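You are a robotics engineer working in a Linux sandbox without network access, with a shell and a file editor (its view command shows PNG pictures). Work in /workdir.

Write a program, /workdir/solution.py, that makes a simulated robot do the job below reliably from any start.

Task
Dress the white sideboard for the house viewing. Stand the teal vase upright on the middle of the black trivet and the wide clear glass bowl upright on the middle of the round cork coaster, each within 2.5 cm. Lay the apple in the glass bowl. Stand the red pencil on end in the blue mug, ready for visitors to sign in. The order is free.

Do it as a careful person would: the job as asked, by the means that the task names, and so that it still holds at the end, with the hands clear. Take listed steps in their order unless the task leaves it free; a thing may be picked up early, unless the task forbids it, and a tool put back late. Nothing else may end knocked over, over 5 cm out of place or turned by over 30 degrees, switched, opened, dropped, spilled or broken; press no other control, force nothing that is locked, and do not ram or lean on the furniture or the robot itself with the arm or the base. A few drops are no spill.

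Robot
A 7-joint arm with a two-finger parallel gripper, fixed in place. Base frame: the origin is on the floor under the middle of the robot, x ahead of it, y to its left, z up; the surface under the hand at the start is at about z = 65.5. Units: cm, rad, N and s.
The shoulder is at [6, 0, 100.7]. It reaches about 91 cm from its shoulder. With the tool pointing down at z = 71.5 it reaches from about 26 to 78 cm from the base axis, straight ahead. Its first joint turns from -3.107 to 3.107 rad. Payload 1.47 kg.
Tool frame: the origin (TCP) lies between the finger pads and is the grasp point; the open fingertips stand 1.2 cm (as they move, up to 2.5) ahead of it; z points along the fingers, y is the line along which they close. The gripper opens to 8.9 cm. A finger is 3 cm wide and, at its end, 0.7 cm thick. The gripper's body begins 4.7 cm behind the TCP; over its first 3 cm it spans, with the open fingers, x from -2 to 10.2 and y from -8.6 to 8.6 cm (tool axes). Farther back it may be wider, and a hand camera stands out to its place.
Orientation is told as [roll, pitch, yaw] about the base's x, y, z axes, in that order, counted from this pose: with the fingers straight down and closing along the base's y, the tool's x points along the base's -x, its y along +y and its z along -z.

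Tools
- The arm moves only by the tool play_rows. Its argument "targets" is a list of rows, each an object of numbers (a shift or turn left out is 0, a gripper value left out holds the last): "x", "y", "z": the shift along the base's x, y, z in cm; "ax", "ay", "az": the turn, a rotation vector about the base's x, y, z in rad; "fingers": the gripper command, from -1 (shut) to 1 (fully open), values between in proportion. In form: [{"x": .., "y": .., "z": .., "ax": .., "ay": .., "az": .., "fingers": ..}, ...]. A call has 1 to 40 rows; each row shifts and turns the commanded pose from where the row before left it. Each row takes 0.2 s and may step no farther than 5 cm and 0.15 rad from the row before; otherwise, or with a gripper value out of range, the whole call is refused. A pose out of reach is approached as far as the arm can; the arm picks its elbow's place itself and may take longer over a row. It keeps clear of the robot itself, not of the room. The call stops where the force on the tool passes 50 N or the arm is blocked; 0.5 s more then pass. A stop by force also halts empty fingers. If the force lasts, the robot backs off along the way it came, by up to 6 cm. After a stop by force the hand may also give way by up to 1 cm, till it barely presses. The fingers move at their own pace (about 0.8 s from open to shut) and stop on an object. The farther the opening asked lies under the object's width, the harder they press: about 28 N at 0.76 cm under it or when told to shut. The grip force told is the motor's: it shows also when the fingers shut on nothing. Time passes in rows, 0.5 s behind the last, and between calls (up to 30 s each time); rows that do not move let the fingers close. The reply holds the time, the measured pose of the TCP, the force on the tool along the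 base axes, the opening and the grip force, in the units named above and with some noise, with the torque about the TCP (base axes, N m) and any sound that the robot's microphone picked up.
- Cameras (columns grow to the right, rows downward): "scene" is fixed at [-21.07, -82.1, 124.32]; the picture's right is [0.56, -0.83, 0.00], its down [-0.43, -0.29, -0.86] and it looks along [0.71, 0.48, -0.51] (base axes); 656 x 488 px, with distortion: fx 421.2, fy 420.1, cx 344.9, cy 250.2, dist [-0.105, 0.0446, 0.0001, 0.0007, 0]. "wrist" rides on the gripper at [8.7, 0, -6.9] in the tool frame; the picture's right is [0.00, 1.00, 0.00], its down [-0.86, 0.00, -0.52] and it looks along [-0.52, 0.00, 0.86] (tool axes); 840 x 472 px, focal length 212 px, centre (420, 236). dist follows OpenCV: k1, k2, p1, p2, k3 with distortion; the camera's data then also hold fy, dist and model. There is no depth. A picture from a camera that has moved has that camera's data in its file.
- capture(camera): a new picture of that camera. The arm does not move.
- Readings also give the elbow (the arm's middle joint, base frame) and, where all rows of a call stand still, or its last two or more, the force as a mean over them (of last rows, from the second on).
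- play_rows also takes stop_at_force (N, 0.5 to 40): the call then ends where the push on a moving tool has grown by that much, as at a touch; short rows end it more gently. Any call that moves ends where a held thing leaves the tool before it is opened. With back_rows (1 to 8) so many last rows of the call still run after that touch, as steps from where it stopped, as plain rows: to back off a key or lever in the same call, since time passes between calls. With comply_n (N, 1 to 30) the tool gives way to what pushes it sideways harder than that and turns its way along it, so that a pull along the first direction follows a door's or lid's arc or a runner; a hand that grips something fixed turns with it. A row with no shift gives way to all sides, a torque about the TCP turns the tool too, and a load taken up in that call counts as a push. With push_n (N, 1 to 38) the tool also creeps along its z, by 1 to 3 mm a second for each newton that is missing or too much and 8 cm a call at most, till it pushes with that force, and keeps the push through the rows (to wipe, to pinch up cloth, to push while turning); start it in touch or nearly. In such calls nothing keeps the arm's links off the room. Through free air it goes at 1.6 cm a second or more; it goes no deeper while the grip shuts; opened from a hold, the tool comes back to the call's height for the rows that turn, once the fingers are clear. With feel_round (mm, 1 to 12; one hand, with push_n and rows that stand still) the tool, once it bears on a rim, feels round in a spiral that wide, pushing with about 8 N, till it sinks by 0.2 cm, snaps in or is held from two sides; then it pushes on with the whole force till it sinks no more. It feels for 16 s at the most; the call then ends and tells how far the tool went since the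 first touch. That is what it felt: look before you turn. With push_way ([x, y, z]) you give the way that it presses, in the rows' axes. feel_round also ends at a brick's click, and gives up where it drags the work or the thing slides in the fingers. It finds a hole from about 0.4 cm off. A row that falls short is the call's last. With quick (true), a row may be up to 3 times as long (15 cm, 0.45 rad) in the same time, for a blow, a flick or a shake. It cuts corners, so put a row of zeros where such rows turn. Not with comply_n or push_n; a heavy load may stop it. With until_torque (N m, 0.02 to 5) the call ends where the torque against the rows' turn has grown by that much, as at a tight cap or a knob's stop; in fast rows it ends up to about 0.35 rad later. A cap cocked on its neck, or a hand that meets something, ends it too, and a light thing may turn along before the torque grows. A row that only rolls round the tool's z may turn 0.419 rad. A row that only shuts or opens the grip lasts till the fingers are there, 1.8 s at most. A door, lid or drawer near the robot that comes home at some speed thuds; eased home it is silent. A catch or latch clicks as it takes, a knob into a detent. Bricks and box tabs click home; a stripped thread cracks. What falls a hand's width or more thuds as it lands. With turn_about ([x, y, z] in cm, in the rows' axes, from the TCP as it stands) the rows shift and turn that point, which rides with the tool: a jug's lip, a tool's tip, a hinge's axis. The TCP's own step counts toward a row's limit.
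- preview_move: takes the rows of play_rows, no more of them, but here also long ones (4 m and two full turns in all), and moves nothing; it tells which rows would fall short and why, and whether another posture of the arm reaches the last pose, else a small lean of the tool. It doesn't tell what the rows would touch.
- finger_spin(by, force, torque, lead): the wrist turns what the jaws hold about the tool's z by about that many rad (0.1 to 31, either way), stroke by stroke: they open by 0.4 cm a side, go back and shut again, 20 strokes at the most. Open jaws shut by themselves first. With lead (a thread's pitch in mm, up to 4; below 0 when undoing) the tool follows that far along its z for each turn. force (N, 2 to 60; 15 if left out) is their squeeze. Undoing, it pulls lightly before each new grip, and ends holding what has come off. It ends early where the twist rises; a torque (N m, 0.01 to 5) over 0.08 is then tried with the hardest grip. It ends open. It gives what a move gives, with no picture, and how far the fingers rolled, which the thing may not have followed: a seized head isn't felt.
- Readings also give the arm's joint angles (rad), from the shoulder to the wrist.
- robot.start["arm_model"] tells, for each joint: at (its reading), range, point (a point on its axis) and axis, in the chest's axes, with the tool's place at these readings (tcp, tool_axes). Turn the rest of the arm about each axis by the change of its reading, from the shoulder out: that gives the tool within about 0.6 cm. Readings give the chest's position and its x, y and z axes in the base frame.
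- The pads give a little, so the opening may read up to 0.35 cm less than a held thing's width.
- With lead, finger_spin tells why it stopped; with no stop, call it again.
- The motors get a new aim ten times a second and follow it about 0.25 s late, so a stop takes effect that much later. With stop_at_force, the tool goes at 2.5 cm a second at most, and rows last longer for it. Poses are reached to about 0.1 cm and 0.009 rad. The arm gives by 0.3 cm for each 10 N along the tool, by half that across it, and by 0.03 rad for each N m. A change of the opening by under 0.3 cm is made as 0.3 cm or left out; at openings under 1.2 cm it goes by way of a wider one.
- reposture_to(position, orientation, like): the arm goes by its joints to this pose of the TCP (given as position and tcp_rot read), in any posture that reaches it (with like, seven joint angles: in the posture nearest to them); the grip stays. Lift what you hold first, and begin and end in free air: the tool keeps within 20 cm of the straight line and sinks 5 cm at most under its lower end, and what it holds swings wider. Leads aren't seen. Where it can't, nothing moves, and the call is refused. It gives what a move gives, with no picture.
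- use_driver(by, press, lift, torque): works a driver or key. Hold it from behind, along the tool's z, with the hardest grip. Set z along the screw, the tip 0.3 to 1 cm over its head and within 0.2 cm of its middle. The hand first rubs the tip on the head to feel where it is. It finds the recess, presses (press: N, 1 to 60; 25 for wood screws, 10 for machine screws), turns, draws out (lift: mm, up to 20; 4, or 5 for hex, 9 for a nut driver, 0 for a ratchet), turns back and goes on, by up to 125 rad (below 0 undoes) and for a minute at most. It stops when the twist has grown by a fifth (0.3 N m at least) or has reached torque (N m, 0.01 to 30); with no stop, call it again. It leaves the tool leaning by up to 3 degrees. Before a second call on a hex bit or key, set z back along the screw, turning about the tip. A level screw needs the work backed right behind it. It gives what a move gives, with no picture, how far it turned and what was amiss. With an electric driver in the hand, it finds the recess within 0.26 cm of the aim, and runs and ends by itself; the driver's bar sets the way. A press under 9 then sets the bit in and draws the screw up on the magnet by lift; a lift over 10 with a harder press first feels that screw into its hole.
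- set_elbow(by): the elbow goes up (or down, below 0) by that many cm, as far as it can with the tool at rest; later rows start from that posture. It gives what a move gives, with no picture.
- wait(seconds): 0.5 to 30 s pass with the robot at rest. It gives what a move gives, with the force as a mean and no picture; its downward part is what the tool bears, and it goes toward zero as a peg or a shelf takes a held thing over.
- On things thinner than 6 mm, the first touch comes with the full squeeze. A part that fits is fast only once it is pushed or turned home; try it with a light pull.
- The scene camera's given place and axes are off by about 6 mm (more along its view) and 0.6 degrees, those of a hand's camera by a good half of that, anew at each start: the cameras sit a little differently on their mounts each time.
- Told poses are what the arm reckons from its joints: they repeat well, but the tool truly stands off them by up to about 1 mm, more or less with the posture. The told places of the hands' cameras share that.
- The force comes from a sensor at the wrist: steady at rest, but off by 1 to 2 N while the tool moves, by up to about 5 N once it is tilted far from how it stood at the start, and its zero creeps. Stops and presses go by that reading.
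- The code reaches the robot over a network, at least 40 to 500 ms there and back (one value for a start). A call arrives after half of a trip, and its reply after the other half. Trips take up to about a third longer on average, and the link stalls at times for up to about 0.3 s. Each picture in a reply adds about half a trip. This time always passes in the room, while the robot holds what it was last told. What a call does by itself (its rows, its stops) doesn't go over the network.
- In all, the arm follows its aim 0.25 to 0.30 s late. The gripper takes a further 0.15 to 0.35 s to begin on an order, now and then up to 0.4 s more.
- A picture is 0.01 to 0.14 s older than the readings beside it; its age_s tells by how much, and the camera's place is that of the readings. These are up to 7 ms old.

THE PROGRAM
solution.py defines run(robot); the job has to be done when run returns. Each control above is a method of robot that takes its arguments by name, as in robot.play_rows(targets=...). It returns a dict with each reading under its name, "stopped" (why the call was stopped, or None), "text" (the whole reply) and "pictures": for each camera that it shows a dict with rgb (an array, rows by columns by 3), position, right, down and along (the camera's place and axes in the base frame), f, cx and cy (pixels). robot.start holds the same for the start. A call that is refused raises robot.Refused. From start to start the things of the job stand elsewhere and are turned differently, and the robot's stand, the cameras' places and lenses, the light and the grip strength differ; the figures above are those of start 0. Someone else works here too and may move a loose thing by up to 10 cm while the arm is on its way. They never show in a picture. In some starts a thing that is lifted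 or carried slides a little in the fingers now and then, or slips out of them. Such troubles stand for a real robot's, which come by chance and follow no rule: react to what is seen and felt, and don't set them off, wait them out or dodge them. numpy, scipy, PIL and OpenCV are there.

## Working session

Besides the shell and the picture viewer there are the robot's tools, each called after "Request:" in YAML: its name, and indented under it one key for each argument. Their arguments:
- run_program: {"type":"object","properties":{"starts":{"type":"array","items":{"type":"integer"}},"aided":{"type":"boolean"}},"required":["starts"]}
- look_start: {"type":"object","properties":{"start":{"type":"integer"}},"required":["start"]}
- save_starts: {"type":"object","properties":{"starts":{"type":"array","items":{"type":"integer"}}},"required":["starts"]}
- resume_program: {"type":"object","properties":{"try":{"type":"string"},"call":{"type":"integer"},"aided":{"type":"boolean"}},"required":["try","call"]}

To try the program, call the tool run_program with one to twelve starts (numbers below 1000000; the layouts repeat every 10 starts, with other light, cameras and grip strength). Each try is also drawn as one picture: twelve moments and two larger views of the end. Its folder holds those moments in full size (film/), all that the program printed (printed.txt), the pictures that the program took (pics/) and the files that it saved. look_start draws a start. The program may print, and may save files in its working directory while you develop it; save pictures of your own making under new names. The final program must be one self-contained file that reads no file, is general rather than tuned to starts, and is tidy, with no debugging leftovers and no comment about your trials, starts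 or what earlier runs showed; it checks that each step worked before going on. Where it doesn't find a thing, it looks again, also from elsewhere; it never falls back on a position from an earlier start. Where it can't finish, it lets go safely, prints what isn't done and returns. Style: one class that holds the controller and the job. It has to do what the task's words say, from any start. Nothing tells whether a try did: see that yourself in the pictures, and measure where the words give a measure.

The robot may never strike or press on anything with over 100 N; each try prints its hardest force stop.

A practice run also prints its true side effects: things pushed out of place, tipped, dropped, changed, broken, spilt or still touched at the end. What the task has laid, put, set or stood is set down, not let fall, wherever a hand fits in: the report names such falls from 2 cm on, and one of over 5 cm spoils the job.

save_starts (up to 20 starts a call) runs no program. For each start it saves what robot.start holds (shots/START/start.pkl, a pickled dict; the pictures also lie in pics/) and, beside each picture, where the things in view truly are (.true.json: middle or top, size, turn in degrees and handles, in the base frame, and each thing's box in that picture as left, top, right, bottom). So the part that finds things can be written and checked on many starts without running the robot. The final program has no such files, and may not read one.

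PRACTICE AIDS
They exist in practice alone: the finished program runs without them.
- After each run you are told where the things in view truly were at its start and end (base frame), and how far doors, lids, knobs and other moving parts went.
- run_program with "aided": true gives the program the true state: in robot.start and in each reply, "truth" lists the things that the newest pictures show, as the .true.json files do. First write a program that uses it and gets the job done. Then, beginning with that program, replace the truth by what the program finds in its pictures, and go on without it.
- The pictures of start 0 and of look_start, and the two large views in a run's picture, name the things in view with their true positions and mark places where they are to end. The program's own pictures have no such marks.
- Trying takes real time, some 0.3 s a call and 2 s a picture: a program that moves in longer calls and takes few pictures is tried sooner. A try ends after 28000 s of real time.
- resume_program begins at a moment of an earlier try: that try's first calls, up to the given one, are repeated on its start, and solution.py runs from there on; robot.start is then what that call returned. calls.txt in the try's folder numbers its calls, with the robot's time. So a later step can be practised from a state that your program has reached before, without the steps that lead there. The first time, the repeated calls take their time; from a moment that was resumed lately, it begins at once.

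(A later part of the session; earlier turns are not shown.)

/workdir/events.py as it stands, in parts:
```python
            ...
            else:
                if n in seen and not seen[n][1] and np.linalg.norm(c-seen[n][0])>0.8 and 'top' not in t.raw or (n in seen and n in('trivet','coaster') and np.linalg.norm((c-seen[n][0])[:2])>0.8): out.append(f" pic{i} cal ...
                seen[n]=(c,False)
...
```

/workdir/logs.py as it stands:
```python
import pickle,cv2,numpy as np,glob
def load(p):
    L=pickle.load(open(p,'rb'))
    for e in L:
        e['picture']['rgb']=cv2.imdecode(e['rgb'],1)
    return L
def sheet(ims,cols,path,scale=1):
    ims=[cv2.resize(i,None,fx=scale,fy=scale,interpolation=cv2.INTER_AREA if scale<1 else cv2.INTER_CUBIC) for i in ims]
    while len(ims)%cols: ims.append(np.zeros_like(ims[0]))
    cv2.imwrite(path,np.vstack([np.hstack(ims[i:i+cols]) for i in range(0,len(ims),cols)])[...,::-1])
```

Request:
run_program:
  starts: [10,12,13,14,15,16,17,18]
  aided: true

```text
start 10: the program ran to its end; ended at 202 s after 134 calls; force stops 0; side effects: none; picture: runs/007_start10/film.png
truly, at the start (base frame, cm): teal vase middle [40.7, -66.6, 76.0], turned -94.0 degrees; trivet top [17.3, -53.0, 67.3], turned 43.0 degrees; glass candle bowl middle [88.3, -0.6, 69.5], turned -59.0 degrees; coaster top [64.7, -19.6, 66.1], turned 180.0 degrees; apple middle [68.4, -2.1, 68.8], turned -95.0 degrees; pencil middle [29.4, -30.0, 65.9], turned 49.0 degrees; mug middle [58.6, -51.4, 70.2], turned -73.0 degrees; lid middle [47.4, -36.1, 77.9], turned 135.0 degrees; candle tin middle [47.4, -36.1, 71.9], turned 135.0 degrees
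truly, at the end (base frame, cm): teal vase middle [17.3, -53.0, 77.8], turned -94.0 degrees; trivet top [17.3, -53.0, 67.3], turned 43.0 degrees; glass candle bowl middle [64.6, -19.6, 70.1], turned -63.0 degrees; coaster top [64.7, -19.6, 66.1], turned 180.0 degrees; apple middle [64.6, -19.4, 69.8], turned -101.0 degrees; pencil middle [59.7, -48.8, 73.4], turned 20.0 degrees; mug middle [58.6, -51.4, 70.2], turned -73.0 degrees; coaster middle [64.7, -19.6, 65.8], turned 180.0 degrees; lid middle [47.4, -36.1, 77.9], turned 135.0 degrees
truly, parts that move: white sideboard upper dining drawer slides from 0 (shut) to 320 (open) mm: 0 at the start, 0 to 0 on the way, 0 at the end; sliding sideboard door slides from 0 (shut) to 390 (open) mm: 0 at the start, 0 to 0 on the way, 0 at the end; white sideboard upper lounge drawer slides from 0 (shut) to 320 (open) mm: 0 at the start, 0 to 0 on the way, 0 at the end
 0.07  0.29  2.02  0.5   0.99 -1.56]
   * pic 41 call 123 vase [17.3, -53.0, 77.8] tilt 0 z [67.3, 88.3] 
  route [[12.0, -51.0, 97.0], [18.0, -59.0, 97.0]] [ 18.41 -59.42  97.07  -0.79   0.     0.55] 0.0s
  route [[18.0, -59.0, 97.0], [44.0, -34.0, 97.0]] [ 43.87 -33.97  97.07  -0.79   0.     0.55] 0.0s
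  route [[44.0, -34.0, 97.0], [69.0, -9.0, 97.0]] [69.32 -8.51 97.07 -0.79  0.    0.55] 0.1s
....................................................................................................................................................................................................................................................................................................................................................................................................................................................................................................................................................................................................................................................................................................................................................................................................................................................................................................................................................................................................................................................................................................................................................................................................................................................................................................................................................................................................................................................................................................................................................................................................................................................................................................................................................................................................................................................................................................................................................................................................................................................................................................................................................................................

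start 12: the program ran to its end; ended at 320 s after 160 calls; force stops 0; side effects: none; picture: runs/007_start12/film.png
truly, at the start (base frame, cm): teal vase middle [66.8, -30.4, 76.0], turned -156.0 degrees; trivet top [46.8, -28.5, 67.3], turned 82.0 degrees; glass candle bowl middle [32.2, 42.8, 69.5], turned 75.0 degrees; coaster top [62.3, 35.3, 66.1], turned -20.0 degrees; apple middle [39.5, 28.5, 68.8], turned 18.0 degrees; pencil middle [42.2, 16.1, 65.9], turned -144.0 degrees; mug middle [62.9, -12.4, 70.2], turned -96.0 degrees; lid middle [49.0, -4.6, 77.9], turned 180.0 degrees; candle tin middle [49.0, -4.6, 71.9], turned 180.0 degrees; coaster middle [62.3, 35.3, 65.8], turned -20.0 degrees
truly, at the end (base frame, cm): teal vase middle [46.8, -28.6, 77.8], turned -150.0 degrees; trivet top [46.8, -28.5, 67.3], turned 82.0 degrees; glass candle bowl middle [62.3, 35.4, 70.1], turned 79.0 degrees; coaster top [62.3, 35.3, 66.1], turned -20.0 degrees; apple middle [62.4, 35.3, 69.7], turned 25.0 degrees; pencil middle [64.0, -9.0, 73.3], turned -114.0 degrees; mug middle [62.9, -12.4, 70.2], turned -96.0 degrees; coaster middle [62.3, 35.3, 65.8], turned -20.0 degrees; lid middle [49.0, -4.6, 77.9], turned 180.0 degrees
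truly, parts that move: white sideboard upper dining drawer slides from 0 (shut) to 320 (open) mm: 0 at the start, 0 to 0 on the way, 0 at the end; sliding sideboard door slides from 0 (shut) to 390 (open) mm: 0 at the start, 0 to 0 on the way, 0 at the end; white sideboard upper lounge drawer slides from 0 (shut) to 320 (open) mm: 0 at the start, 0 to 0 on the way, 0 at the end
 [-1.58  0.24  0.74  1.85  0.3   1.24 -1.91]
   * pic 46 call 148 vase [46.8, -28.6, 77.8] tilt 0 z [67.3, 88.3] 
  route [[44.0, -33.0, 97.0], [46.0, -39.0, 97.0]] [ 45.73 -39.21  97.07   0.02   0.     0.55] 0.0s
  route [[46.0, -39.0, 97.0], [50.0, -3.0, 98.0]] [49.93 -3.13 97.76  0.02  0.    0.4 ] 0.0s
  route [[50.0, -3.0, 98.0], [44.0, 33.0, 97.0]] [44.47 32.78 97.07  0.02  0.    0.55] 0.1s
...................................................................................................................................................................................................................................................................................................................................................................................................................................................................................................................................................................................................................................................................................................................................................................................................................................................................................................................................................................................................................................................................................................................................................................................................................................................................................................................................................................................................................................................................................................................................................................................................................................................................................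.................................................................................................................................................................................................................................................................................................................................................................................................................................................................................................

start 13: the program ran to its end; ended at 234 s after 138 calls; force stops 0; side effects: none; picture: runs/007_start13/film.png
truly, at the start (base frame, cm): teal vase middle [74.5, 16.5, 76.0], turned -103.0 degrees; trivet top [42.5, 12.1, 67.3], turned -75.0 degrees; glass candle bowl middle [13.4, 75.1, 69.5], turned 146.0 degrees; coaster top [44.0, 60.2, 66.1], turned 28.0 degrees; apple middle [13.1, 54.7, 68.8], turned 168.0 degrees; pencil middle [24.0, 25.6, 65.9], turned -114.0 degrees; mug middle [61.3, 38.1, 70.2], turned 159.0 degrees; lid middle [36.2, 40.2, 77.9], turned -135.0 degrees; candle tin middle [36.2, 40.2, 71.9], turned -135.0 degrees
truly, at the end (base frame, cm): teal vase middle [42.5, 12.1, 77.8], turned -114.0 degrees; trivet top [42.5, 12.1, 67.3], turned -75.0 degrees; glass candle bowl middle [43.2, 61.0, 70.1], turned 150.0 degrees; apple middle [43.2, 61.1, 69.8], turned 174.0 degrees; pencil middle [64.3, 36.1, 73.3], turned -45.0 degrees; mug middle [61.3, 38.1, 70.2], turned 159.0 degrees; lid middle [36.2, 40.2, 77.9], turned -135.0 degrees; candle tin middle [36.2, 40.2, 71.9], turned -135.0 degrees; coaster middle [44.0, 60.3, 65.8], turned 28.0 degrees
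truly, parts that move: white sideboard upper dining drawer slides from 0 (shut) to 320 (open) mm: 0 at the start, 0 to 0 on the way, 0 at the end; sliding sideboard door slides from 0 (shut) to 390 (open) mm: 0 at the start, 0 to 0 on the way, 0 at the end; white sideboard upper lounge drawer slides from 0 (shut) to 320 (open) mm: 0 at the start, 0 to 0 on the way, 0 at the end
-0.5 -0.1] q [-1.54  0.55  2.28  2.32 -0.71  1.34 -1.11]
   * pic 42 call 126 vase [42.5, 12.1, 77.8] tilt 0 z [67.3, 88.3] 
  route [[41.0, 15.0, 98.0], [66.0, 5.0, 97.0]] [65.79  4.98 97.07  0.79  0.    0.55] 0.1s
  route [[66.0, 5.0, 97.0], [40.0, 30.0, 97.0]] [40.33 30.43 97.07  0.79  0.    0.55] 0.1s
  route [[40.0, 30.0, 97.0], [15.0, 56.0, 97.0]] [14.88 55.89 97.07  0.79  0.    0.55] 0.1s
...................................................................................................................................................................................................................................................................................................................................................................................................................................................................................................................................................................................................................................................................................................................................................................................................................................................................................................................................................................................................................................................................................................................................................................................................................................................................................................................................................................................................................................................................................................................................................................................................................................................................................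.................................................................................................................................................................................................................................................................................................................................................................................................................................................................................................

start 14: the program ran to its end; ended at 319 s after 158 calls; force stops 0; side effects: none; picture: runs/007_start14/film.png
truly, at the start (base frame, cm): teal vase middle [75.1, -10.6, 76.0], turned 100.0 degrees; trivet top [44.0, -14.4, 67.3], turned 175.0 degrees; glass candle bowl middle [59.4, 58.4, 69.5], turned -127.0 degrees; coaster top [54.7, 41.8, 66.1], turned -47.0 degrees; apple middle [38.6, 54.9, 68.8], turned 155.0 degrees; pencil middle [39.6, 12.8, 65.9], turned -49.0 degrees; mug middle [78.5, 4.3, 70.2], turned -128.0 degrees; lid middle [59.0, 18.4, 77.9], turned 180.0 degrees; coaster middle [54.7, 41.8, 65.8], turned -47.0 degrees; candle tin middle [59.0, 18.4, 71.9], turned 180.0 degrees
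truly, at the end (base frame, cm): teal vase middle [44.1, -14.5, 77.8], turned 104.0 degrees; trivet top [44.0, -14.4, 67.3], turned 175.0 degrees; glass candle bowl middle [54.6, 41.8, 70.1], turned -134.0 degrees; coaster top [54.7, 41.8, 66.1], turned -47.0 degrees; apple middle [54.6, 41.9, 69.8], turned 157.0 degrees; pencil middle [81.4, 5.6, 73.2], turned -180.0 degrees; mug middle [78.5, 4.3, 70.2], turned -128.0 degrees; lid middle [59.0, 18.4, 77.9], turned 180.0 degrees; coaster middle [54.7, 41.8, 65.8], turned -47.0 degrees; candle tin middle [59.0, 18.4, 71.9], turned 180.0 degrees
truly, parts that move: white sideboard upper dining drawer slides from 0 (shut) to 320 (open) mm: 0 at the start, 0 to 0 on the way, 0 at the end; sliding sideboard door slides from 0 (shut) to 390 (open) mm: 0 at the start, 0 to 0 on the way, 0 at the end
 q [-0.86 -0.27  0.24  2.3   0.4   1.13 -1.75]
   * pic 46 call 147 vase [44.1, -14.5, 77.8] tilt 0 z [67.3, 88.3] 
  route [[42.0, -17.0, 98.0], [55.0, -29.0, 97.0]] [ 55.04 -29.    97.07   0.     0.     0.55] 0.0s
  route [[55.0, -29.0, 97.0], [55.0, 7.0, 97.0]] [55.04  7.   97.07  0.    0.    0.55] 0.1s
  route [[55.0, 7.0, 97.0], [55.0, 43.0, 97.0]] [55.04 43.   97.07  0.    0.    0.55] 0.1s
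....................................................................................................................................................................................................................................................................................................................................................................................................................................................................................................................................................................................................................................................................................................................................................................................................................................................................................................................................................................................................................................................................................................................................................................................................................................................................................................................................................................................................................................................................................................................................................................................................................................................................................................................................................................................................................................................................................................................................................................................................................................................................................................................................................................................

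start 15: the program ran to its end; ended at 237 s after 138 calls; force stops 0; side effects: none; picture: runs/007_start15/film.png
truly, at the start (base frame, cm): teal vase middle [73.3, 27.3, 76.0], turned -133.0 degrees; trivet top [44.9, 16.8, 67.3], turned -7.0 degrees; glass candle bowl middle [9.4, 81.1, 69.5], turned 65.0 degrees; coaster top [14.0, 62.5, 66.1], turned -75.0 degrees; apple middle [5.3, 49.1, 68.8], turned -163.0 degrees; pencil middle [14.5, 47.7, 65.9], turned -136.0 degrees; mug middle [40.0, 56.8, 70.2], turned 67.0 degrees
truly, at the end (base frame, cm): teal vase middle [44.9, 16.8, 77.8], turned -132.0 degrees; trivet top [44.9, 16.8, 67.3], turned -7.0 degrees; glass candle bowl middle [13.9, 62.6, 70.1], turned 69.0 degrees; apple middle [13.9, 62.6, 69.8], turned -156.0 degrees; pencil middle [37.7, 56.2, 73.4], turned 141.0 degrees; mug middle [40.0, 56.8, 70.2], turned 67.0 degrees; coaster middle [14.0, 62.5, 65.8], turned -75.0 degrees; lid middle [30.5, 45.8, 77.9], turned -135.0 degrees
truly, parts that move: sliding sideboard door slides from 0 (shut) to 390 (open) mm: 0 at the start, 0 to 0 on the way, 0 at the end
0.2  0.2] q [-1.64  0.67  2.32  2.46 -0.81  1.1  -1.92]
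   * pic 43 call 127 vase [44.9, 16.8, 77.8] tilt 0 z [67.3, 88.3] 
  route [[41.0, 17.0, 98.0], [52.0, 18.0, 97.0]] [52.35 18.41 97.07  0.79  0.    0.55] 0.1s
  route [[52.0, 18.0, 97.0], [27.0, 44.0, 97.0]] [26.9  43.87 97.07  0.79  0.    0.55] 0.0s
  route [[27.0, 44.0, 97.0], [1.0, 69.0, 97.0]] [ 1.44 69.32 97.07  0.79  0.    0.55] 0.1s
.........................................................................................................................................................................................................................................................................................................................................................................................................................................................................................................................................................................................................................................................................................................................................................................................................................................................................................................................................................................................................................................................................................................................................................................................................................................................................................................................................................................................................................................................................................................................................................................................................................................................................................................................................................................................................................................................................................................................................................................................................................................................................................................................................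...........................................

start 16: the program ran to its end; ended at 266 s after 140 calls; force stops 0; side effects: none; picture: runs/007_start16/film.png
truly, at the start (base frame, cm): teal vase middle [72.7, -19.6, 76.0], turned 42.0 degrees; trivet top [48.3, -16.3, 67.3], turned -5.0 degrees; glass candle bowl middle [46.5, 58.6, 69.5], turned -178.0 degrees; coaster top [54.0, 35.5, 66.1], turned -9.0 degrees; apple middle [40.5, 25.1, 68.8], turned 35.0 degrees; pencil middle [33.6, -4.6, 65.9], turned -100.0 degrees; mug middle [68.5, 0.8, 70.2], turned 2.0 degrees; lid middle [60.6, 16.0, 77.9], turned 180.0 degrees; candle tin middle [60.6, 16.0, 71.9], turned 180.0 degrees; coaster middle [54.0, 35.5, 65.8], turned -9.0 degrees
truly, at the end (base frame, cm): teal vase middle [48.5, -16.3, 77.8], turned 37.0 degrees; trivet top [48.3, -16.3, 67.3], turned -5.0 degrees; glass candle bowl middle [54.0, 35.6, 70.1], turned -172.0 degrees; coaster top [54.0, 35.5, 66.1], turned -9.0 degrees; apple middle [54.0, 35.6, 69.7], turned 35.0 degrees; pencil middle [67.2, 2.4, 73.3], turned -114.0 degrees; mug middle [68.5, 0.8, 70.2], turned 2.0 degrees; coaster middle [54.0, 35.5, 65.8], turned -9.0 degrees
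truly, parts that move: white sideboard upper dining drawer slides from 0 (shut) to 320 (open) mm: 0 at the start, 0 to 0 on the way, 0 at the end; sliding sideboard door slides from 0 (shut) to 390 (open) mm: 0 at the start, 0 to 0 on the way, 0 at the end; white sideboard upper lounge drawer slides from 0 (shut) to 320 (open) mm: 0 at the start, 0 to 0 on the way, 0 at the end
 [-0.41 -0.45  0.2   2.58 -0.31  0.67 -2.24]
   * pic 43 call 128 vase [48.5, -16.3, 77.8] tilt 0 z [67.3, 88.3] 
  route [[45.0, -12.0, 97.0], [50.0, -14.0, 97.0]] [ 50.04 -14.    97.07   0.     0.     0.55] 0.0s
  route [[50.0, -14.0, 97.0], [50.0, 22.0, 97.0]] [50.04 22.   97.07  0.    0.    0.55] 0.1s
  route [[50.0, 22.0, 97.0], [50.0, 58.0, 97.0]] [50.04 58.   97.07  0.    0.    0.55] 0.1s
...................................................................................................................................................................................................................................................................................................................................................................................................................................................................................................................................................................................................................................................................................................................................................................................................................................................................................................................................................................................................................................................................................................................................................................................................................................................................................................................................................................................................................................................................................................................................................................................................................................................................................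.................................................................................................................................................................................................................................................................................................................................................................................................................................................................................................

start 17: the program ran to its end; ended at 328 s after 192 calls; force stops 0; side effects: none; picture: runs/007_start17/film.png
truly, at the start (base frame, cm): teal vase middle [72.4, -26.8, 76.0], turned 100.0 degrees; trivet top [37.2, -24.2, 67.3], turned 15.0 degrees; glass candle bowl middle [49.3, 23.1, 69.5], turned 121.0 degrees; coaster top [70.6, 35.9, 66.1], turned 36.0 degrees; apple middle [41.2, 45.4, 68.8], turned -172.0 degrees; pencil middle [38.8, 23.7, 65.9], turned 90.0 degrees; mug middle [64.9, 8.0, 70.2], turned 167.0 degrees; lid middle [47.4, 6.0, 77.9], turned 180.0 degrees; candle tin middle [47.4, 6.0, 71.9], turned 180.0 degrees
truly, at the end (base frame, cm): teal vase middle [37.2, -24.2, 77.8], turned 104.0 degrees; trivet top [37.2, -24.2, 67.3], turned 15.0 degrees; glass candle bowl middle [70.7, 35.9, 70.1], turned 121.0 degrees; coaster top [70.6, 35.9, 66.1], turned 36.0 degrees; apple middle [70.9, 36.2, 70.0], turned -164.0 degrees; pencil middle [66.5, 9.5, 73.3], turned 88.0 degrees; mug middle [64.9, 8.0, 70.2], turned 167.0 degrees; coaster middle [70.6, 35.9, 65.8], turned 36.0 degrees
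truly, parts that move: white sideboard upper dining drawer slides from 0 (shut) to 320 (open) mm: 0 at the start, 0 to 0 on the way, 0 at the end; sliding sideboard door slides from 0 (shut) to 390 (open) mm: 0 at the start, 0 to 0 on the way, 0 at the end; white sideboard upper lounge drawer slides from 0 (shut) to 320 (open) mm: 0 at the start, 0 to 0 on the way, 0 at the end
 [ 0.29 -0.41 -0.84  2.25 -0.32  1.19 -0.5 ]
   * pic 56 call 180 vase [37.2, -24.2, 77.8] tilt 0 z [67.3, 88.3] 
  route [[37.0, -24.0, 98.0], [50.0, -24.0, 97.0]] [ 50.04 -24.    97.07   0.     0.     0.55] 0.0s
  route [[50.0, -24.0, 97.0], [50.0, 12.0, 97.0]] [50.04 12.   97.07  0.    0.    0.55] 0.0s
  route [[50.0, 12.0, 97.0], [50.0, 48.0, 97.0]] [50.04 48.   97.07  0.    0.    0.55] 0.0s
...................................................................................................................................................................................................................................................................................................................................................................................................................................................................................................................................................................................................................................................................................................................................................................................................................................................................................................................................................................................................................................................................................................................................................................................................................................................................................................................................................................................................................................................................................................................................................................................................................................................................................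.................................................................................................................................................................................................................................................................................................................................................................................................................................................................................................

start 18: the program ran to its end; ended at 207 s after 133 calls; force stops 0; side effects: none; picture: runs/007_start18/film.png
truly, at the start (base frame, cm): teal vase middle [69.9, 32.0, 76.0], turned -170.0 degrees; trivet top [48.8, 18.7, 67.3], turned -114.0 degrees; glass candle bowl middle [11.3, 72.7, 69.5], turned -7.0 degrees; coaster top [30.5, 57.3, 66.1], turned -145.0 degrees; apple middle [18.7, 42.2, 68.8], turned 2.0 degrees; pencil middle [34.0, 23.3, 65.9], turned -132.0 degrees; mug middle [50.5, 46.8, 70.2], turned 111.0 degrees; lid middle [36.8, 38.2, 77.9], turned -135.0 degrees; candle tin middle [36.8, 38.2, 71.9], turned -135.0 degrees
truly, at the end (base frame, cm): teal vase middle [48.7, 18.8, 77.8], turned -173.0 degrees; glass candle bowl middle [30.5, 57.4, 70.1], turned -10.0 degrees; coaster top [30.5, 57.3, 66.1], turned -145.0 degrees; apple middle [30.6, 57.4, 69.8], turned -4.0 degrees; pencil middle [50.0, 46.7, 73.4], turned 125.0 degrees; mug middle [50.5, 46.8, 70.2], turned 111.0 degrees; coaster middle [30.5, 57.3, 65.8], turned -145.0 degrees
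0.   0.1] q [ 0.86 -0.23 -0.28  2.29 -0.38  0.92  1.17]
   * pic 41 call 122 vase [48.7, 18.8, 77.8] tilt 0 z [67.3, 88.3] 
  route [[46.0, 20.0, 98.0], [59.0, 18.0, 97.0]] [59.42 18.41 97.07  0.79  0.    0.55] 0.0s
  route [[59.0, 18.0, 97.0], [34.0, 44.0, 97.0]] [33.97 43.87 97.07  0.79  0.    0.55] 0.0s
  route [[34.0, 44.0, 97.0], [9.0, 69.0, 97.0]] [ 8.51 69.32 97.07  0.79  0.    0.55] 0.1s
.................................................................................................................................................................................................................................................................................................................................................................................................................................................................................................................................................................................................................................................................................................................................................................................................................................................................................................................................................................................................................................................................................................................................................................................................................................................................................................................................................................................................................................................................................................................................................................................................................................................................................................................................................................................................................................................................................................................................................................................................................................................................................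...................................................................................................
```

```bash
cd /workdir && sed -i "s/or (n in seen and n in('trivet','coaster') and/and n not in('trivet','coaster') or (n in seen and n in('trivet','coaster') and/" events.py && python3 events.py '007_*'; for s in 10 12 13 14 15 16 17 18; do echo "== $s"; grep -E 'heard|left the tool|^pick.*False|^put.*False|glide|None$|best_grasp.*None' runs/007_start$s/printed.txt | grep -v grip| cut -c1-220; done
```

```text
runs/007_start10/log.pkl 45
runs/007_start12/log.pkl 50
 pic25 call85 pencil MOVED [ 4.3 -6.5  0. ] tcp-dist 39
runs/007_start13/log.pkl 46
 pic8 call26 bowl slid [-0.1  0.   0.5] tilt 4 z [67.6, 76.7] w 0.72
runs/007_start14/log.pkl 50
 pic25 call83 pencil MOVED [ 6.2 -0.3  0. ] tcp-dist 45
runs/007_start15/log.pkl 47
 pic5 call18 bowl MOVED [ 9.2 -2.2  0. ] tcp-dist 10
 pic20 call61 apple slid [-0.1 -0.   0.6] tilt 0 z [77.4, 84.0] w 6.85
runs/007_start16/log.pkl 47
 pic5 call19 bowl MOVED [-6.9  0.6  0. ] tcp-dist 11
runs/007_start17/log.pkl 60
 pic26 call81 pencil slid [ 2.9 -0.4 12.7] tilt 18 z [65.4, 66.4] w 0.0
 pic44 call140 vase slid [1.  4.8 6.6] tilt 1 z [65.4, 86.7] w 0.0
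runs/007_start18/log.pkl 45
 pic25 call81 pencil slid [ 0.6 -0.1  0.1] tilt 7 z [68.4, 69.3] w 0.7
== 10
== 12
pick pencil -> False | call 81 at [46.3  19.11 79.09  0.63  0.   -0.24] w 3.0 F [ 0.3 -0.7  0.4] q [-0.41  0.58  0.95  2.06 -0.57  1.06  0.25]
== 13
== 14
pick pencil -> False | call 80 at [42.97  8.91 79.08 -0.86  0.   -0.24] w 2.99 F [0.  0.6 0.3] q [ 0.22  0.12 -0.07  2.45  0.32  0.72  0.75]
== 15
== 16
== 17
   ! 80 play_rows 136.6 stopped in row 7: the held thing left the tool [] [38.77, 27.81, 81.24] [-0.3, -0.3, 0.0] 0.0
  glide [38.77 27.83 87.28  1.57  0.   -0.12] -> False | call 81 at [38.77 27.81 81.24  1.57  0.   -0.12] w 0.0 F [-0.3 -0.3  0. ] q [ 0.81  0.17 -0.07  2.31 -0.11  0.74 -0.74]
put pencil -> False | call 81 at [38.77 27.81 81.24  1.57  0.   -0.12] w 0.0 F [-0.3 -0.3  0. ] q [ 0.81  0.17 -0.07  2.31 -0.11  0.74 -0.74]
   ! 139 play_rows 241.9 stopped in row 15: the held thing left the tool [] [43.67, -25.06, 90.39] [-0.2, -0.4, 0.0] 0.0
  glide [ 36.77 -24.52  90.36   0.65  -0.     0.6 ] -> False | call 140 at [ 43.67 -25.06  90.39   0.65  -0.     0.6 ] w 0.0 F [-0.2 -0.4  0. ] q [-1.25  0.01  0.43  2.31  0.78  0.93 -1.99]
put vase -> False | call 140 at [ 43.67 -25.06  90.39   0.65  -0.     0.6 ] w 0.0 F [-0.2 -0.4  0. ] q [-1.25  0.01  0.43  2.31  0.78  0.93 -1.99]
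== 18
```

```bash
cd /workdir && for s in 12 14; do grep -B9 -A8 'pick pencil -> False' runs/007_start$s/printed.txt | cut -c1-150; echo; done; grep -B6 -A3 'put vase -> False' runs/007_start17/printed.txt | cut -c1-170;  sed -n 4,14p runs/007_start15/printed.txt | cut -c1-150
```

```text
   * pic 22 call 67 apple [62.4, 35.3, 69.7] tilt 0 z [66.5, 73.0] 
  grip 3.5 -> None | call 68 w 3.49
  best_grasp pencil -> [44.22 17.57 68.42  0.63  0.   -0.24] | call 68
  route [[62.0, 35.0, 89.0], [46.0, 19.0, 79.0]] [46.33 19.1  79.11  0.63  0.   -0.24] 0.1s
  feel [44.35 17.66 69.1   0.63  0.   -0.24] 0.45 5 -> False | call 76 at [44.39 17.62 69.15  0.63  0.   -0.24] w 3.49 F [ 0.2 -0.6  1. ] q [-0.33  0.
   ! 77 play_rows 154.7 stopped in row 15: touch [] [44.15, 17.55, 68.26] [-0.4, -0.8, 0.7] 3.49
  feel [44.14 17.51 68.03  0.63  0.   -0.24] 0.08 3 -> True | call 77 at [44.15 17.55 68.26  0.63  0.   -0.24] w 3.49 F [-0.4 -0.8  0.7] q [-0.32  0.7
  grip 0.0 -> None | call 79 w 0.0
  grip 3.0 -> None | call 80 w 3.0
pick pencil -> False | call 81 at [46.3  19.11 79.09  0.63  0.   -0.24] w 3.0 F [ 0.3 -0.7  0.4] q [-0.41  0.58  0.95  2.06 -0.57  1.06  0.25]
  route [[46.0, 19.0, 79.0], [44.0, 33.0, 97.0]] [44.47 32.78 97.07  0.02  0.    0.55] 0.0s
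   * pic 25 call 85 pencil [46.5, 9.6, 65.9] tilt 72 z [65.4, 66.4] 
  route [[45.0, 33.0, 97.0], [50.0, -3.0, 98.0]] [49.93 -3.13 97.76  0.02  0.    0.4 ] 0.0s
  route [[50.0, -3.0, 98.0], [46.0, -39.0, 97.0]] [ 45.73 -39.21  97.07   0.02   0.     0.55] 0.0s
  grip 3.5 -> None | call 94 w 3.49
  best_grasp pencil -> [49.78 12.16 68.29  0.66  0.   -0.12] | call 94
  route [[46.0, -39.0, 97.0], [48.0, -13.0, 88.0], [51.0, 13.0, 83.0]] [50.82 12.97 79.21  0.66  0.   -0.12] 0.2s
  feel [49.85 12.21 68.99  0.66  0.   -0.12] 0.45 5 -> False | call 101 at [49.95 12.19 68.96  0.67  0.   -0.12] w 3.49 F [0.3 0.1 0.6] q [-0.13  0.61

   * pic 22 call 66 apple [54.6, 41.9, 69.8] tilt 0 z [66.5, 73.1] 
  grip 3.5 -> None | call 67 w 3.51
  best_grasp pencil -> [41.24 10.92 68.42 -0.86  0.   -0.24] | call 67
  route [[55.0, 42.0, 89.0], [43.0, 9.0, 79.0]] [42.95  8.94 79.11 -0.86  0.   -0.24] 0.1s
  feel [41.35 10.79 69.1  -0.86  0.   -0.24] 0.45 5 -> False | call 75 at [41.35 10.82 69.09 -0.86 -0.01 -0.24] w 3.51 F [0.1 0.5 0.1] q [0.22 0.41 0.
   ! 76 play_rows 150.5 stopped in row 13: touch [] [41.3, 10.86, 68.24] [-0.3, 0.8, 0.3] 3.51
  feel [41.17 10.99 68.03 -0.86  0.   -0.24] 0.08 3 -> True | call 76 at [41.3  10.86 68.24 -0.86  0.   -0.24] w 3.51 F [-0.3  0.8  0.3] q [0.21 0.43 
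  grip 0.0 -> None | call 78 w 0.0
  grip 3.0 -> None | call 79 w 2.99
pick pencil -> False | call 80 at [42.97  8.91 79.08 -0.86  0.   -0.24] w 2.99 F [0.  0.6 0.3] q [ 0.22  0.12 -0.07  2.45  0.32  0.72  0.75]
  route [[43.0, 9.0, 79.0], [55.0, 43.0, 97.0]] [55.04 43.   97.07  0.    0.    0.55] 0.1s
   * pic 25 call 83 pencil [45.8, 12.5, 65.9] tilt 0 z [65.5, 66.3] 
  route [[55.0, 43.0, 97.0], [55.0, 7.0, 97.0]] [55.04  7.   97.07  0.    0.    0.55] 0.0s
  route [[55.0, 7.0, 97.0], [55.0, -29.0, 97.0]] [ 55.04 -29.    97.07   0.     0.     0.55] 0.1s
  grip 3.5 -> None | call 91 w 3.48
  best_grasp pencil -> [44.07 14.29 68.42  2.34  0.   -0.24] | call 91
  route [[55.0, -29.0, 97.0], [42.0, 16.0, 79.0]] [42.25 16.18 79.11  2.34  0.   -0.24] 0.1s
  feel [43.95 14.41 69.1   2.34  0.   -0.24] 0.45 5 -> False | call 99 at [43.95 14.48 69.07  2.34 -0.   -0.24] w 3.48 F [ 1.1 -0.4  0.9] q [ 0.06  0.

pick vase -> True | call 136 at [ 72.05 -27.09  88.36   0.66   0.     0.6 ] w 4.32 F [-0.1 -0.7 -4.6] q [-0.8   0.83  0.41  1.28  0.34  0.88 -1.4 ]
  route [[72.0, -27.0, 90.0], [37.0, -25.0, 90.0]] [ 36.77 -24.52  89.18   0.65  -0.     0.6 ] 0.4s
   * pic 43 call 138 vase [72.4, -26.8, 81.0] tilt 0 z [70.5, 91.5] in hand centre [-4.93  0.03  8.04] expected [-4.86 -0.    8.05]
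   ! 139 play_rows 241.9 stopped in row 15: the held thing left the tool [] [43.67, -25.06, 90.39] [-0.2, -0.4, 0.0] 0.0
   * pic 44 call 140 vase [50.7, -25.9, 76.1] tilt 1 z [65.4, 86.7] in hand centre [-3.94  4.86 14.67] expected [-4.86 -0.    8.05]
  glide [ 36.77 -24.52  90.36   0.65  -0.     0.6 ] -> False | call 140 at [ 43.67 -25.06  90.39   0.65  -0.     0.6 ] w 0.0 F [-0.2 -0.4  0. ] q [-1.25  0.01  0.43  2.31
put vase -> False | call 140 at [ 43.67 -25.06  90.39   0.65  -0.     0.6 ] w 0.0 F [-0.2 -0.4  0. ] q [-1.25  0.01  0.43  2.31  0.78  0.93 -1.99]
  grip 7.0 -> None | call 141 w 7.06
  route [[39.0, -29.0, 100.0], [50.0, -24.0, 97.0]] [ 50.04 -24.    97.07   0.     0.     0.55] 0.1s
  route [[50.0, -24.0, 97.0], [50.0, 12.0, 97.0]] [50.04 12.   97.07  0.    0.    0.55] 0.1s
  grip 4.0 -> None | call 12 w 3.97
  best_grasp bowl -> [14.16 80.44 73.6   1.53 -0.28  0.6 ] | call 12
  route [[51.0, 18.0, 97.0], [11.0, 74.0, 82.0]] [11.4  74.33 82.32  1.53 -0.28  0.6 ] 0.0s
   * pic 5 call 18 bowl [18.6, 78.9, 69.5] tilt 0 z [65.5, 73.5] 
  best_grasp bowl -> [23.29 77.73 73.59  1.41 -0.28  0.45] | call 19
  route [[11.0, 74.0, 82.0], [20.0, 73.0, 83.0]] [19.84 73.43 83.11  1.41 -0.28  0.45] 0.0s
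  feel [23.29 77.73 73.59  1.41 -0.28  0.45] 0.45 5 -> False | call 27 at [23.26 77.81 73.72  1.41 -0.28  0.45] w 3.97 F [0.5 0.2 0.4] q [ 1.16  1.32 
  grip 0.0 -> None | call 28 w 0.8
   * pic 8 call 30 bowl [18.6, 78.9, 72.5] tilt 1 z [68.4, 76.6] in hand centre [-0.77 -5.73  2.55] expected [-0.76 -5.77  2.54]
pick bowl -> True | call 30 at [23.25 77.76 76.62  1.41 -0.28  0.44] w 0.8 F [ 0.1  0.2 -2.7] q [ 1.15  1.25  0.53  0.9  -1.07  0.76  0.44]
  route [[23.0, 78.0, 77.0], [19.0, 61.0, 76.0]] [18.73 61.47 76.19  1.44 -0.28  0.45] 0.1s
```

```bash
cd /workdir && python3 - <<'EOF'
from logs import *
ims=[]
for r in ('007_start10','007_start13','007_start16','006_start7'):
    L=load(f'runs/{r}/log.pkl')
    for i in (1,2,3): ims.append(L[i]['picture']['rgb'])
sheet(ims,3,'viz/a.png',0.78)
EOF
```

```text
(no output)
```

View /workdir/viz/a.png

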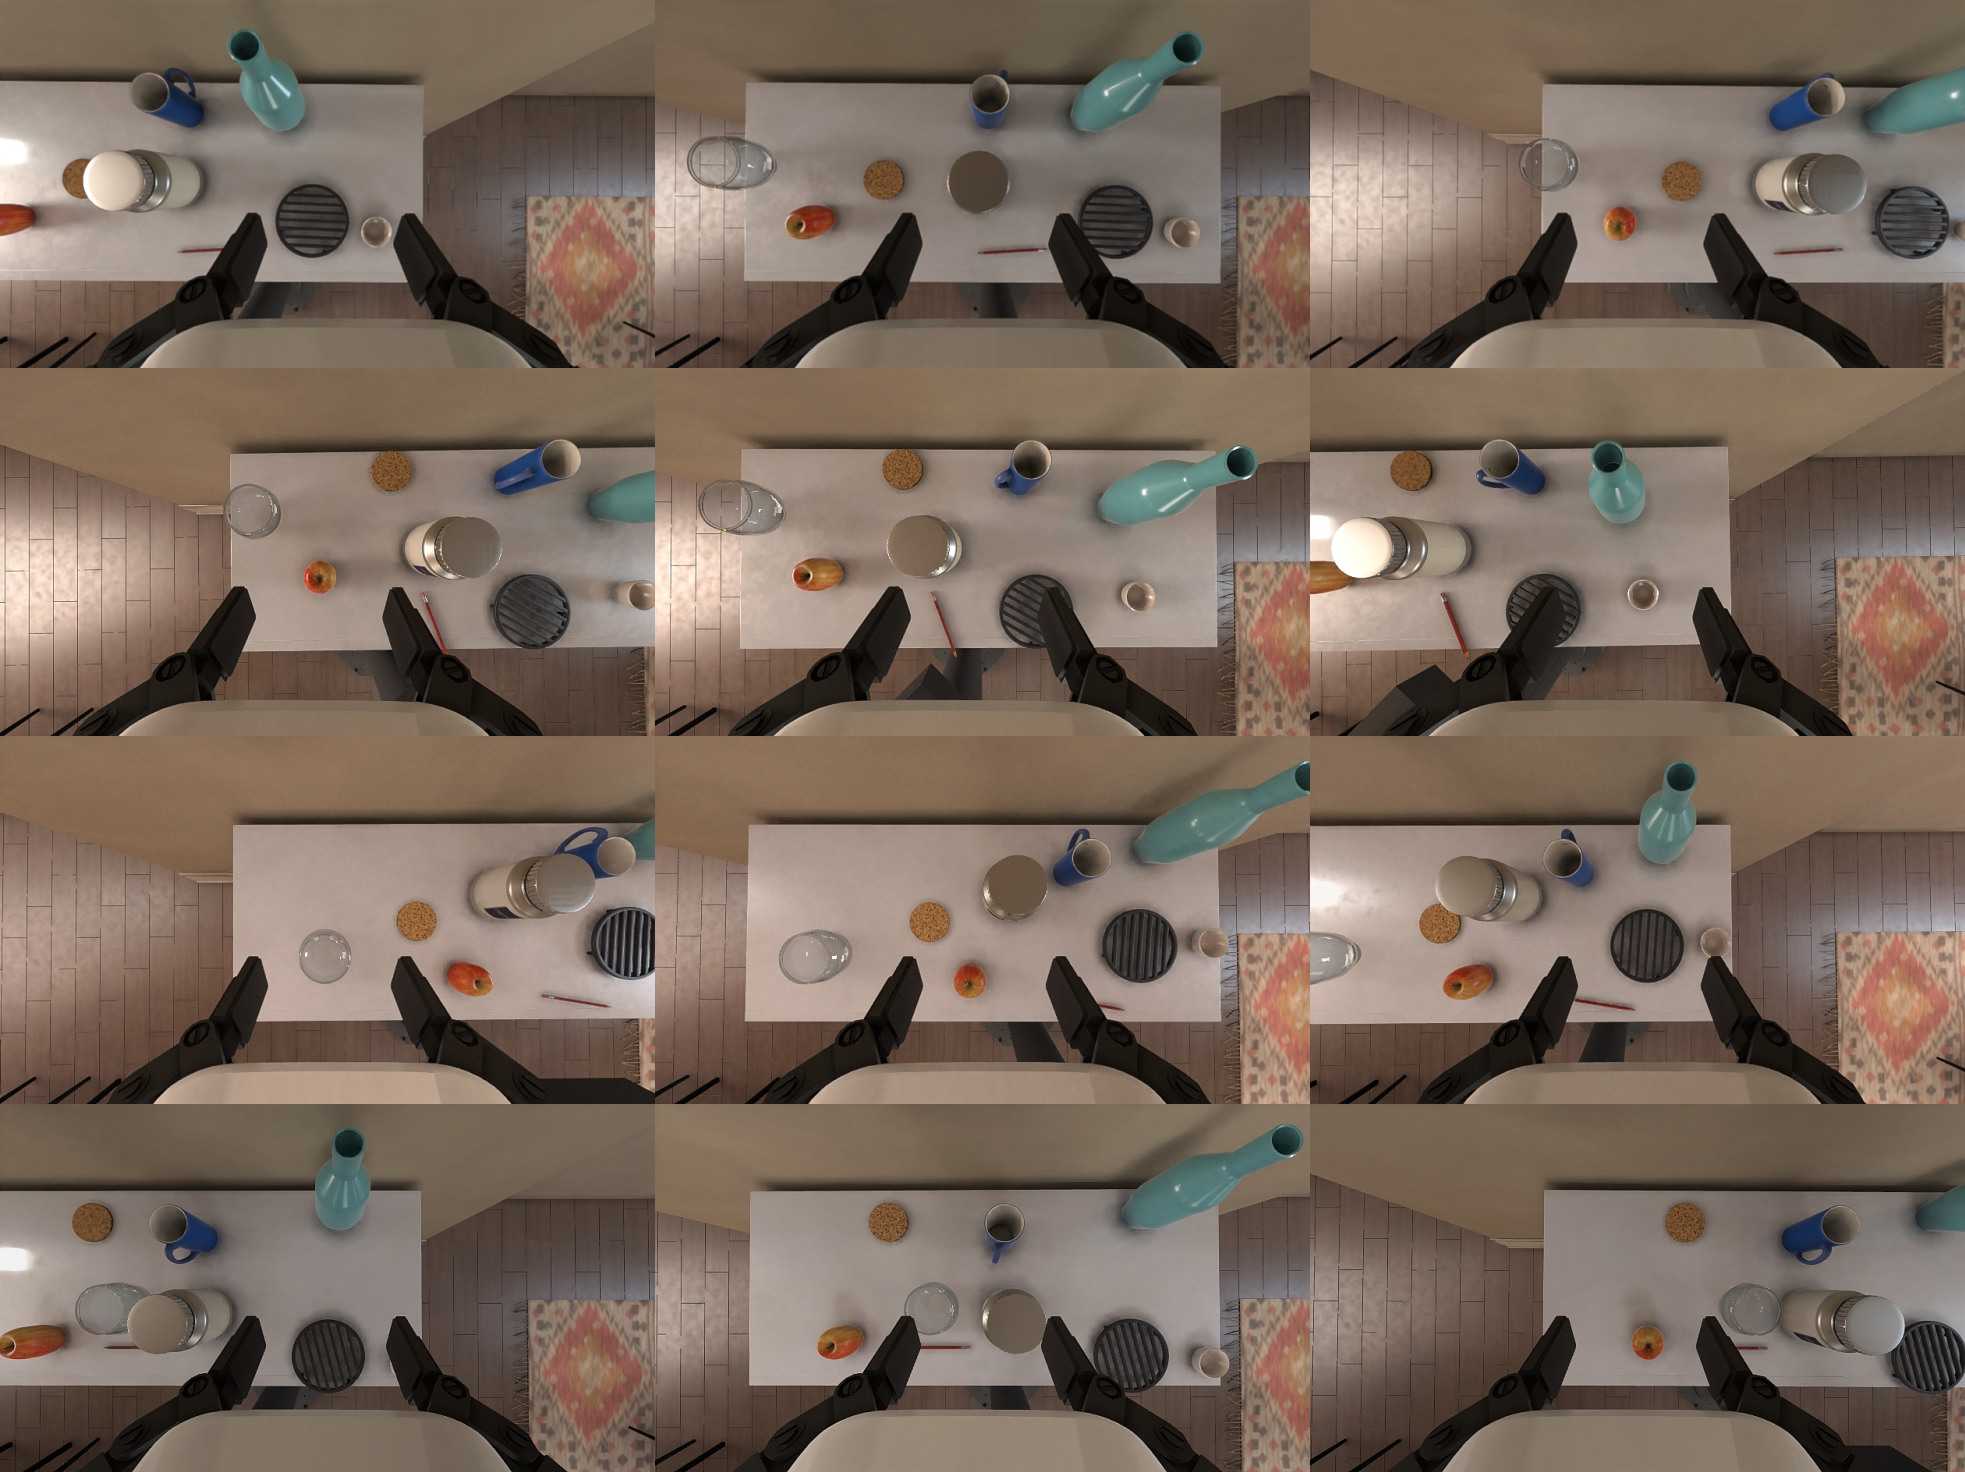

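```bash
cd /workdir && python3 - <<'EOF'
from logs import *
ims=[]
for r in ('007_start10','007_start13'):
    L=load(f'runs/{r}/log.pkl')
    want=[4,5]
    for n in ('bowl','apple','pencil','vase'):
        idx=[i for i,e in enumerate(L) if e['load'] and e['load']['name']==n]
        want+=([idx[0]-1] if n!='bowl' else [])+[idx[-2]]+([idx[-1]+1] if n!='bowl' else [])
    for i in want:
        im=L[i]['picture']['rgb'][:,110:730].copy(); cv2.putText(im,f'{r[-2:]}/{i}',(5,20),0,0.7,(255,255,0),2); ims.append(im)
sheet(ims,6,'viz/a.png',0.53)
EOF
```

```text
(no output)
```

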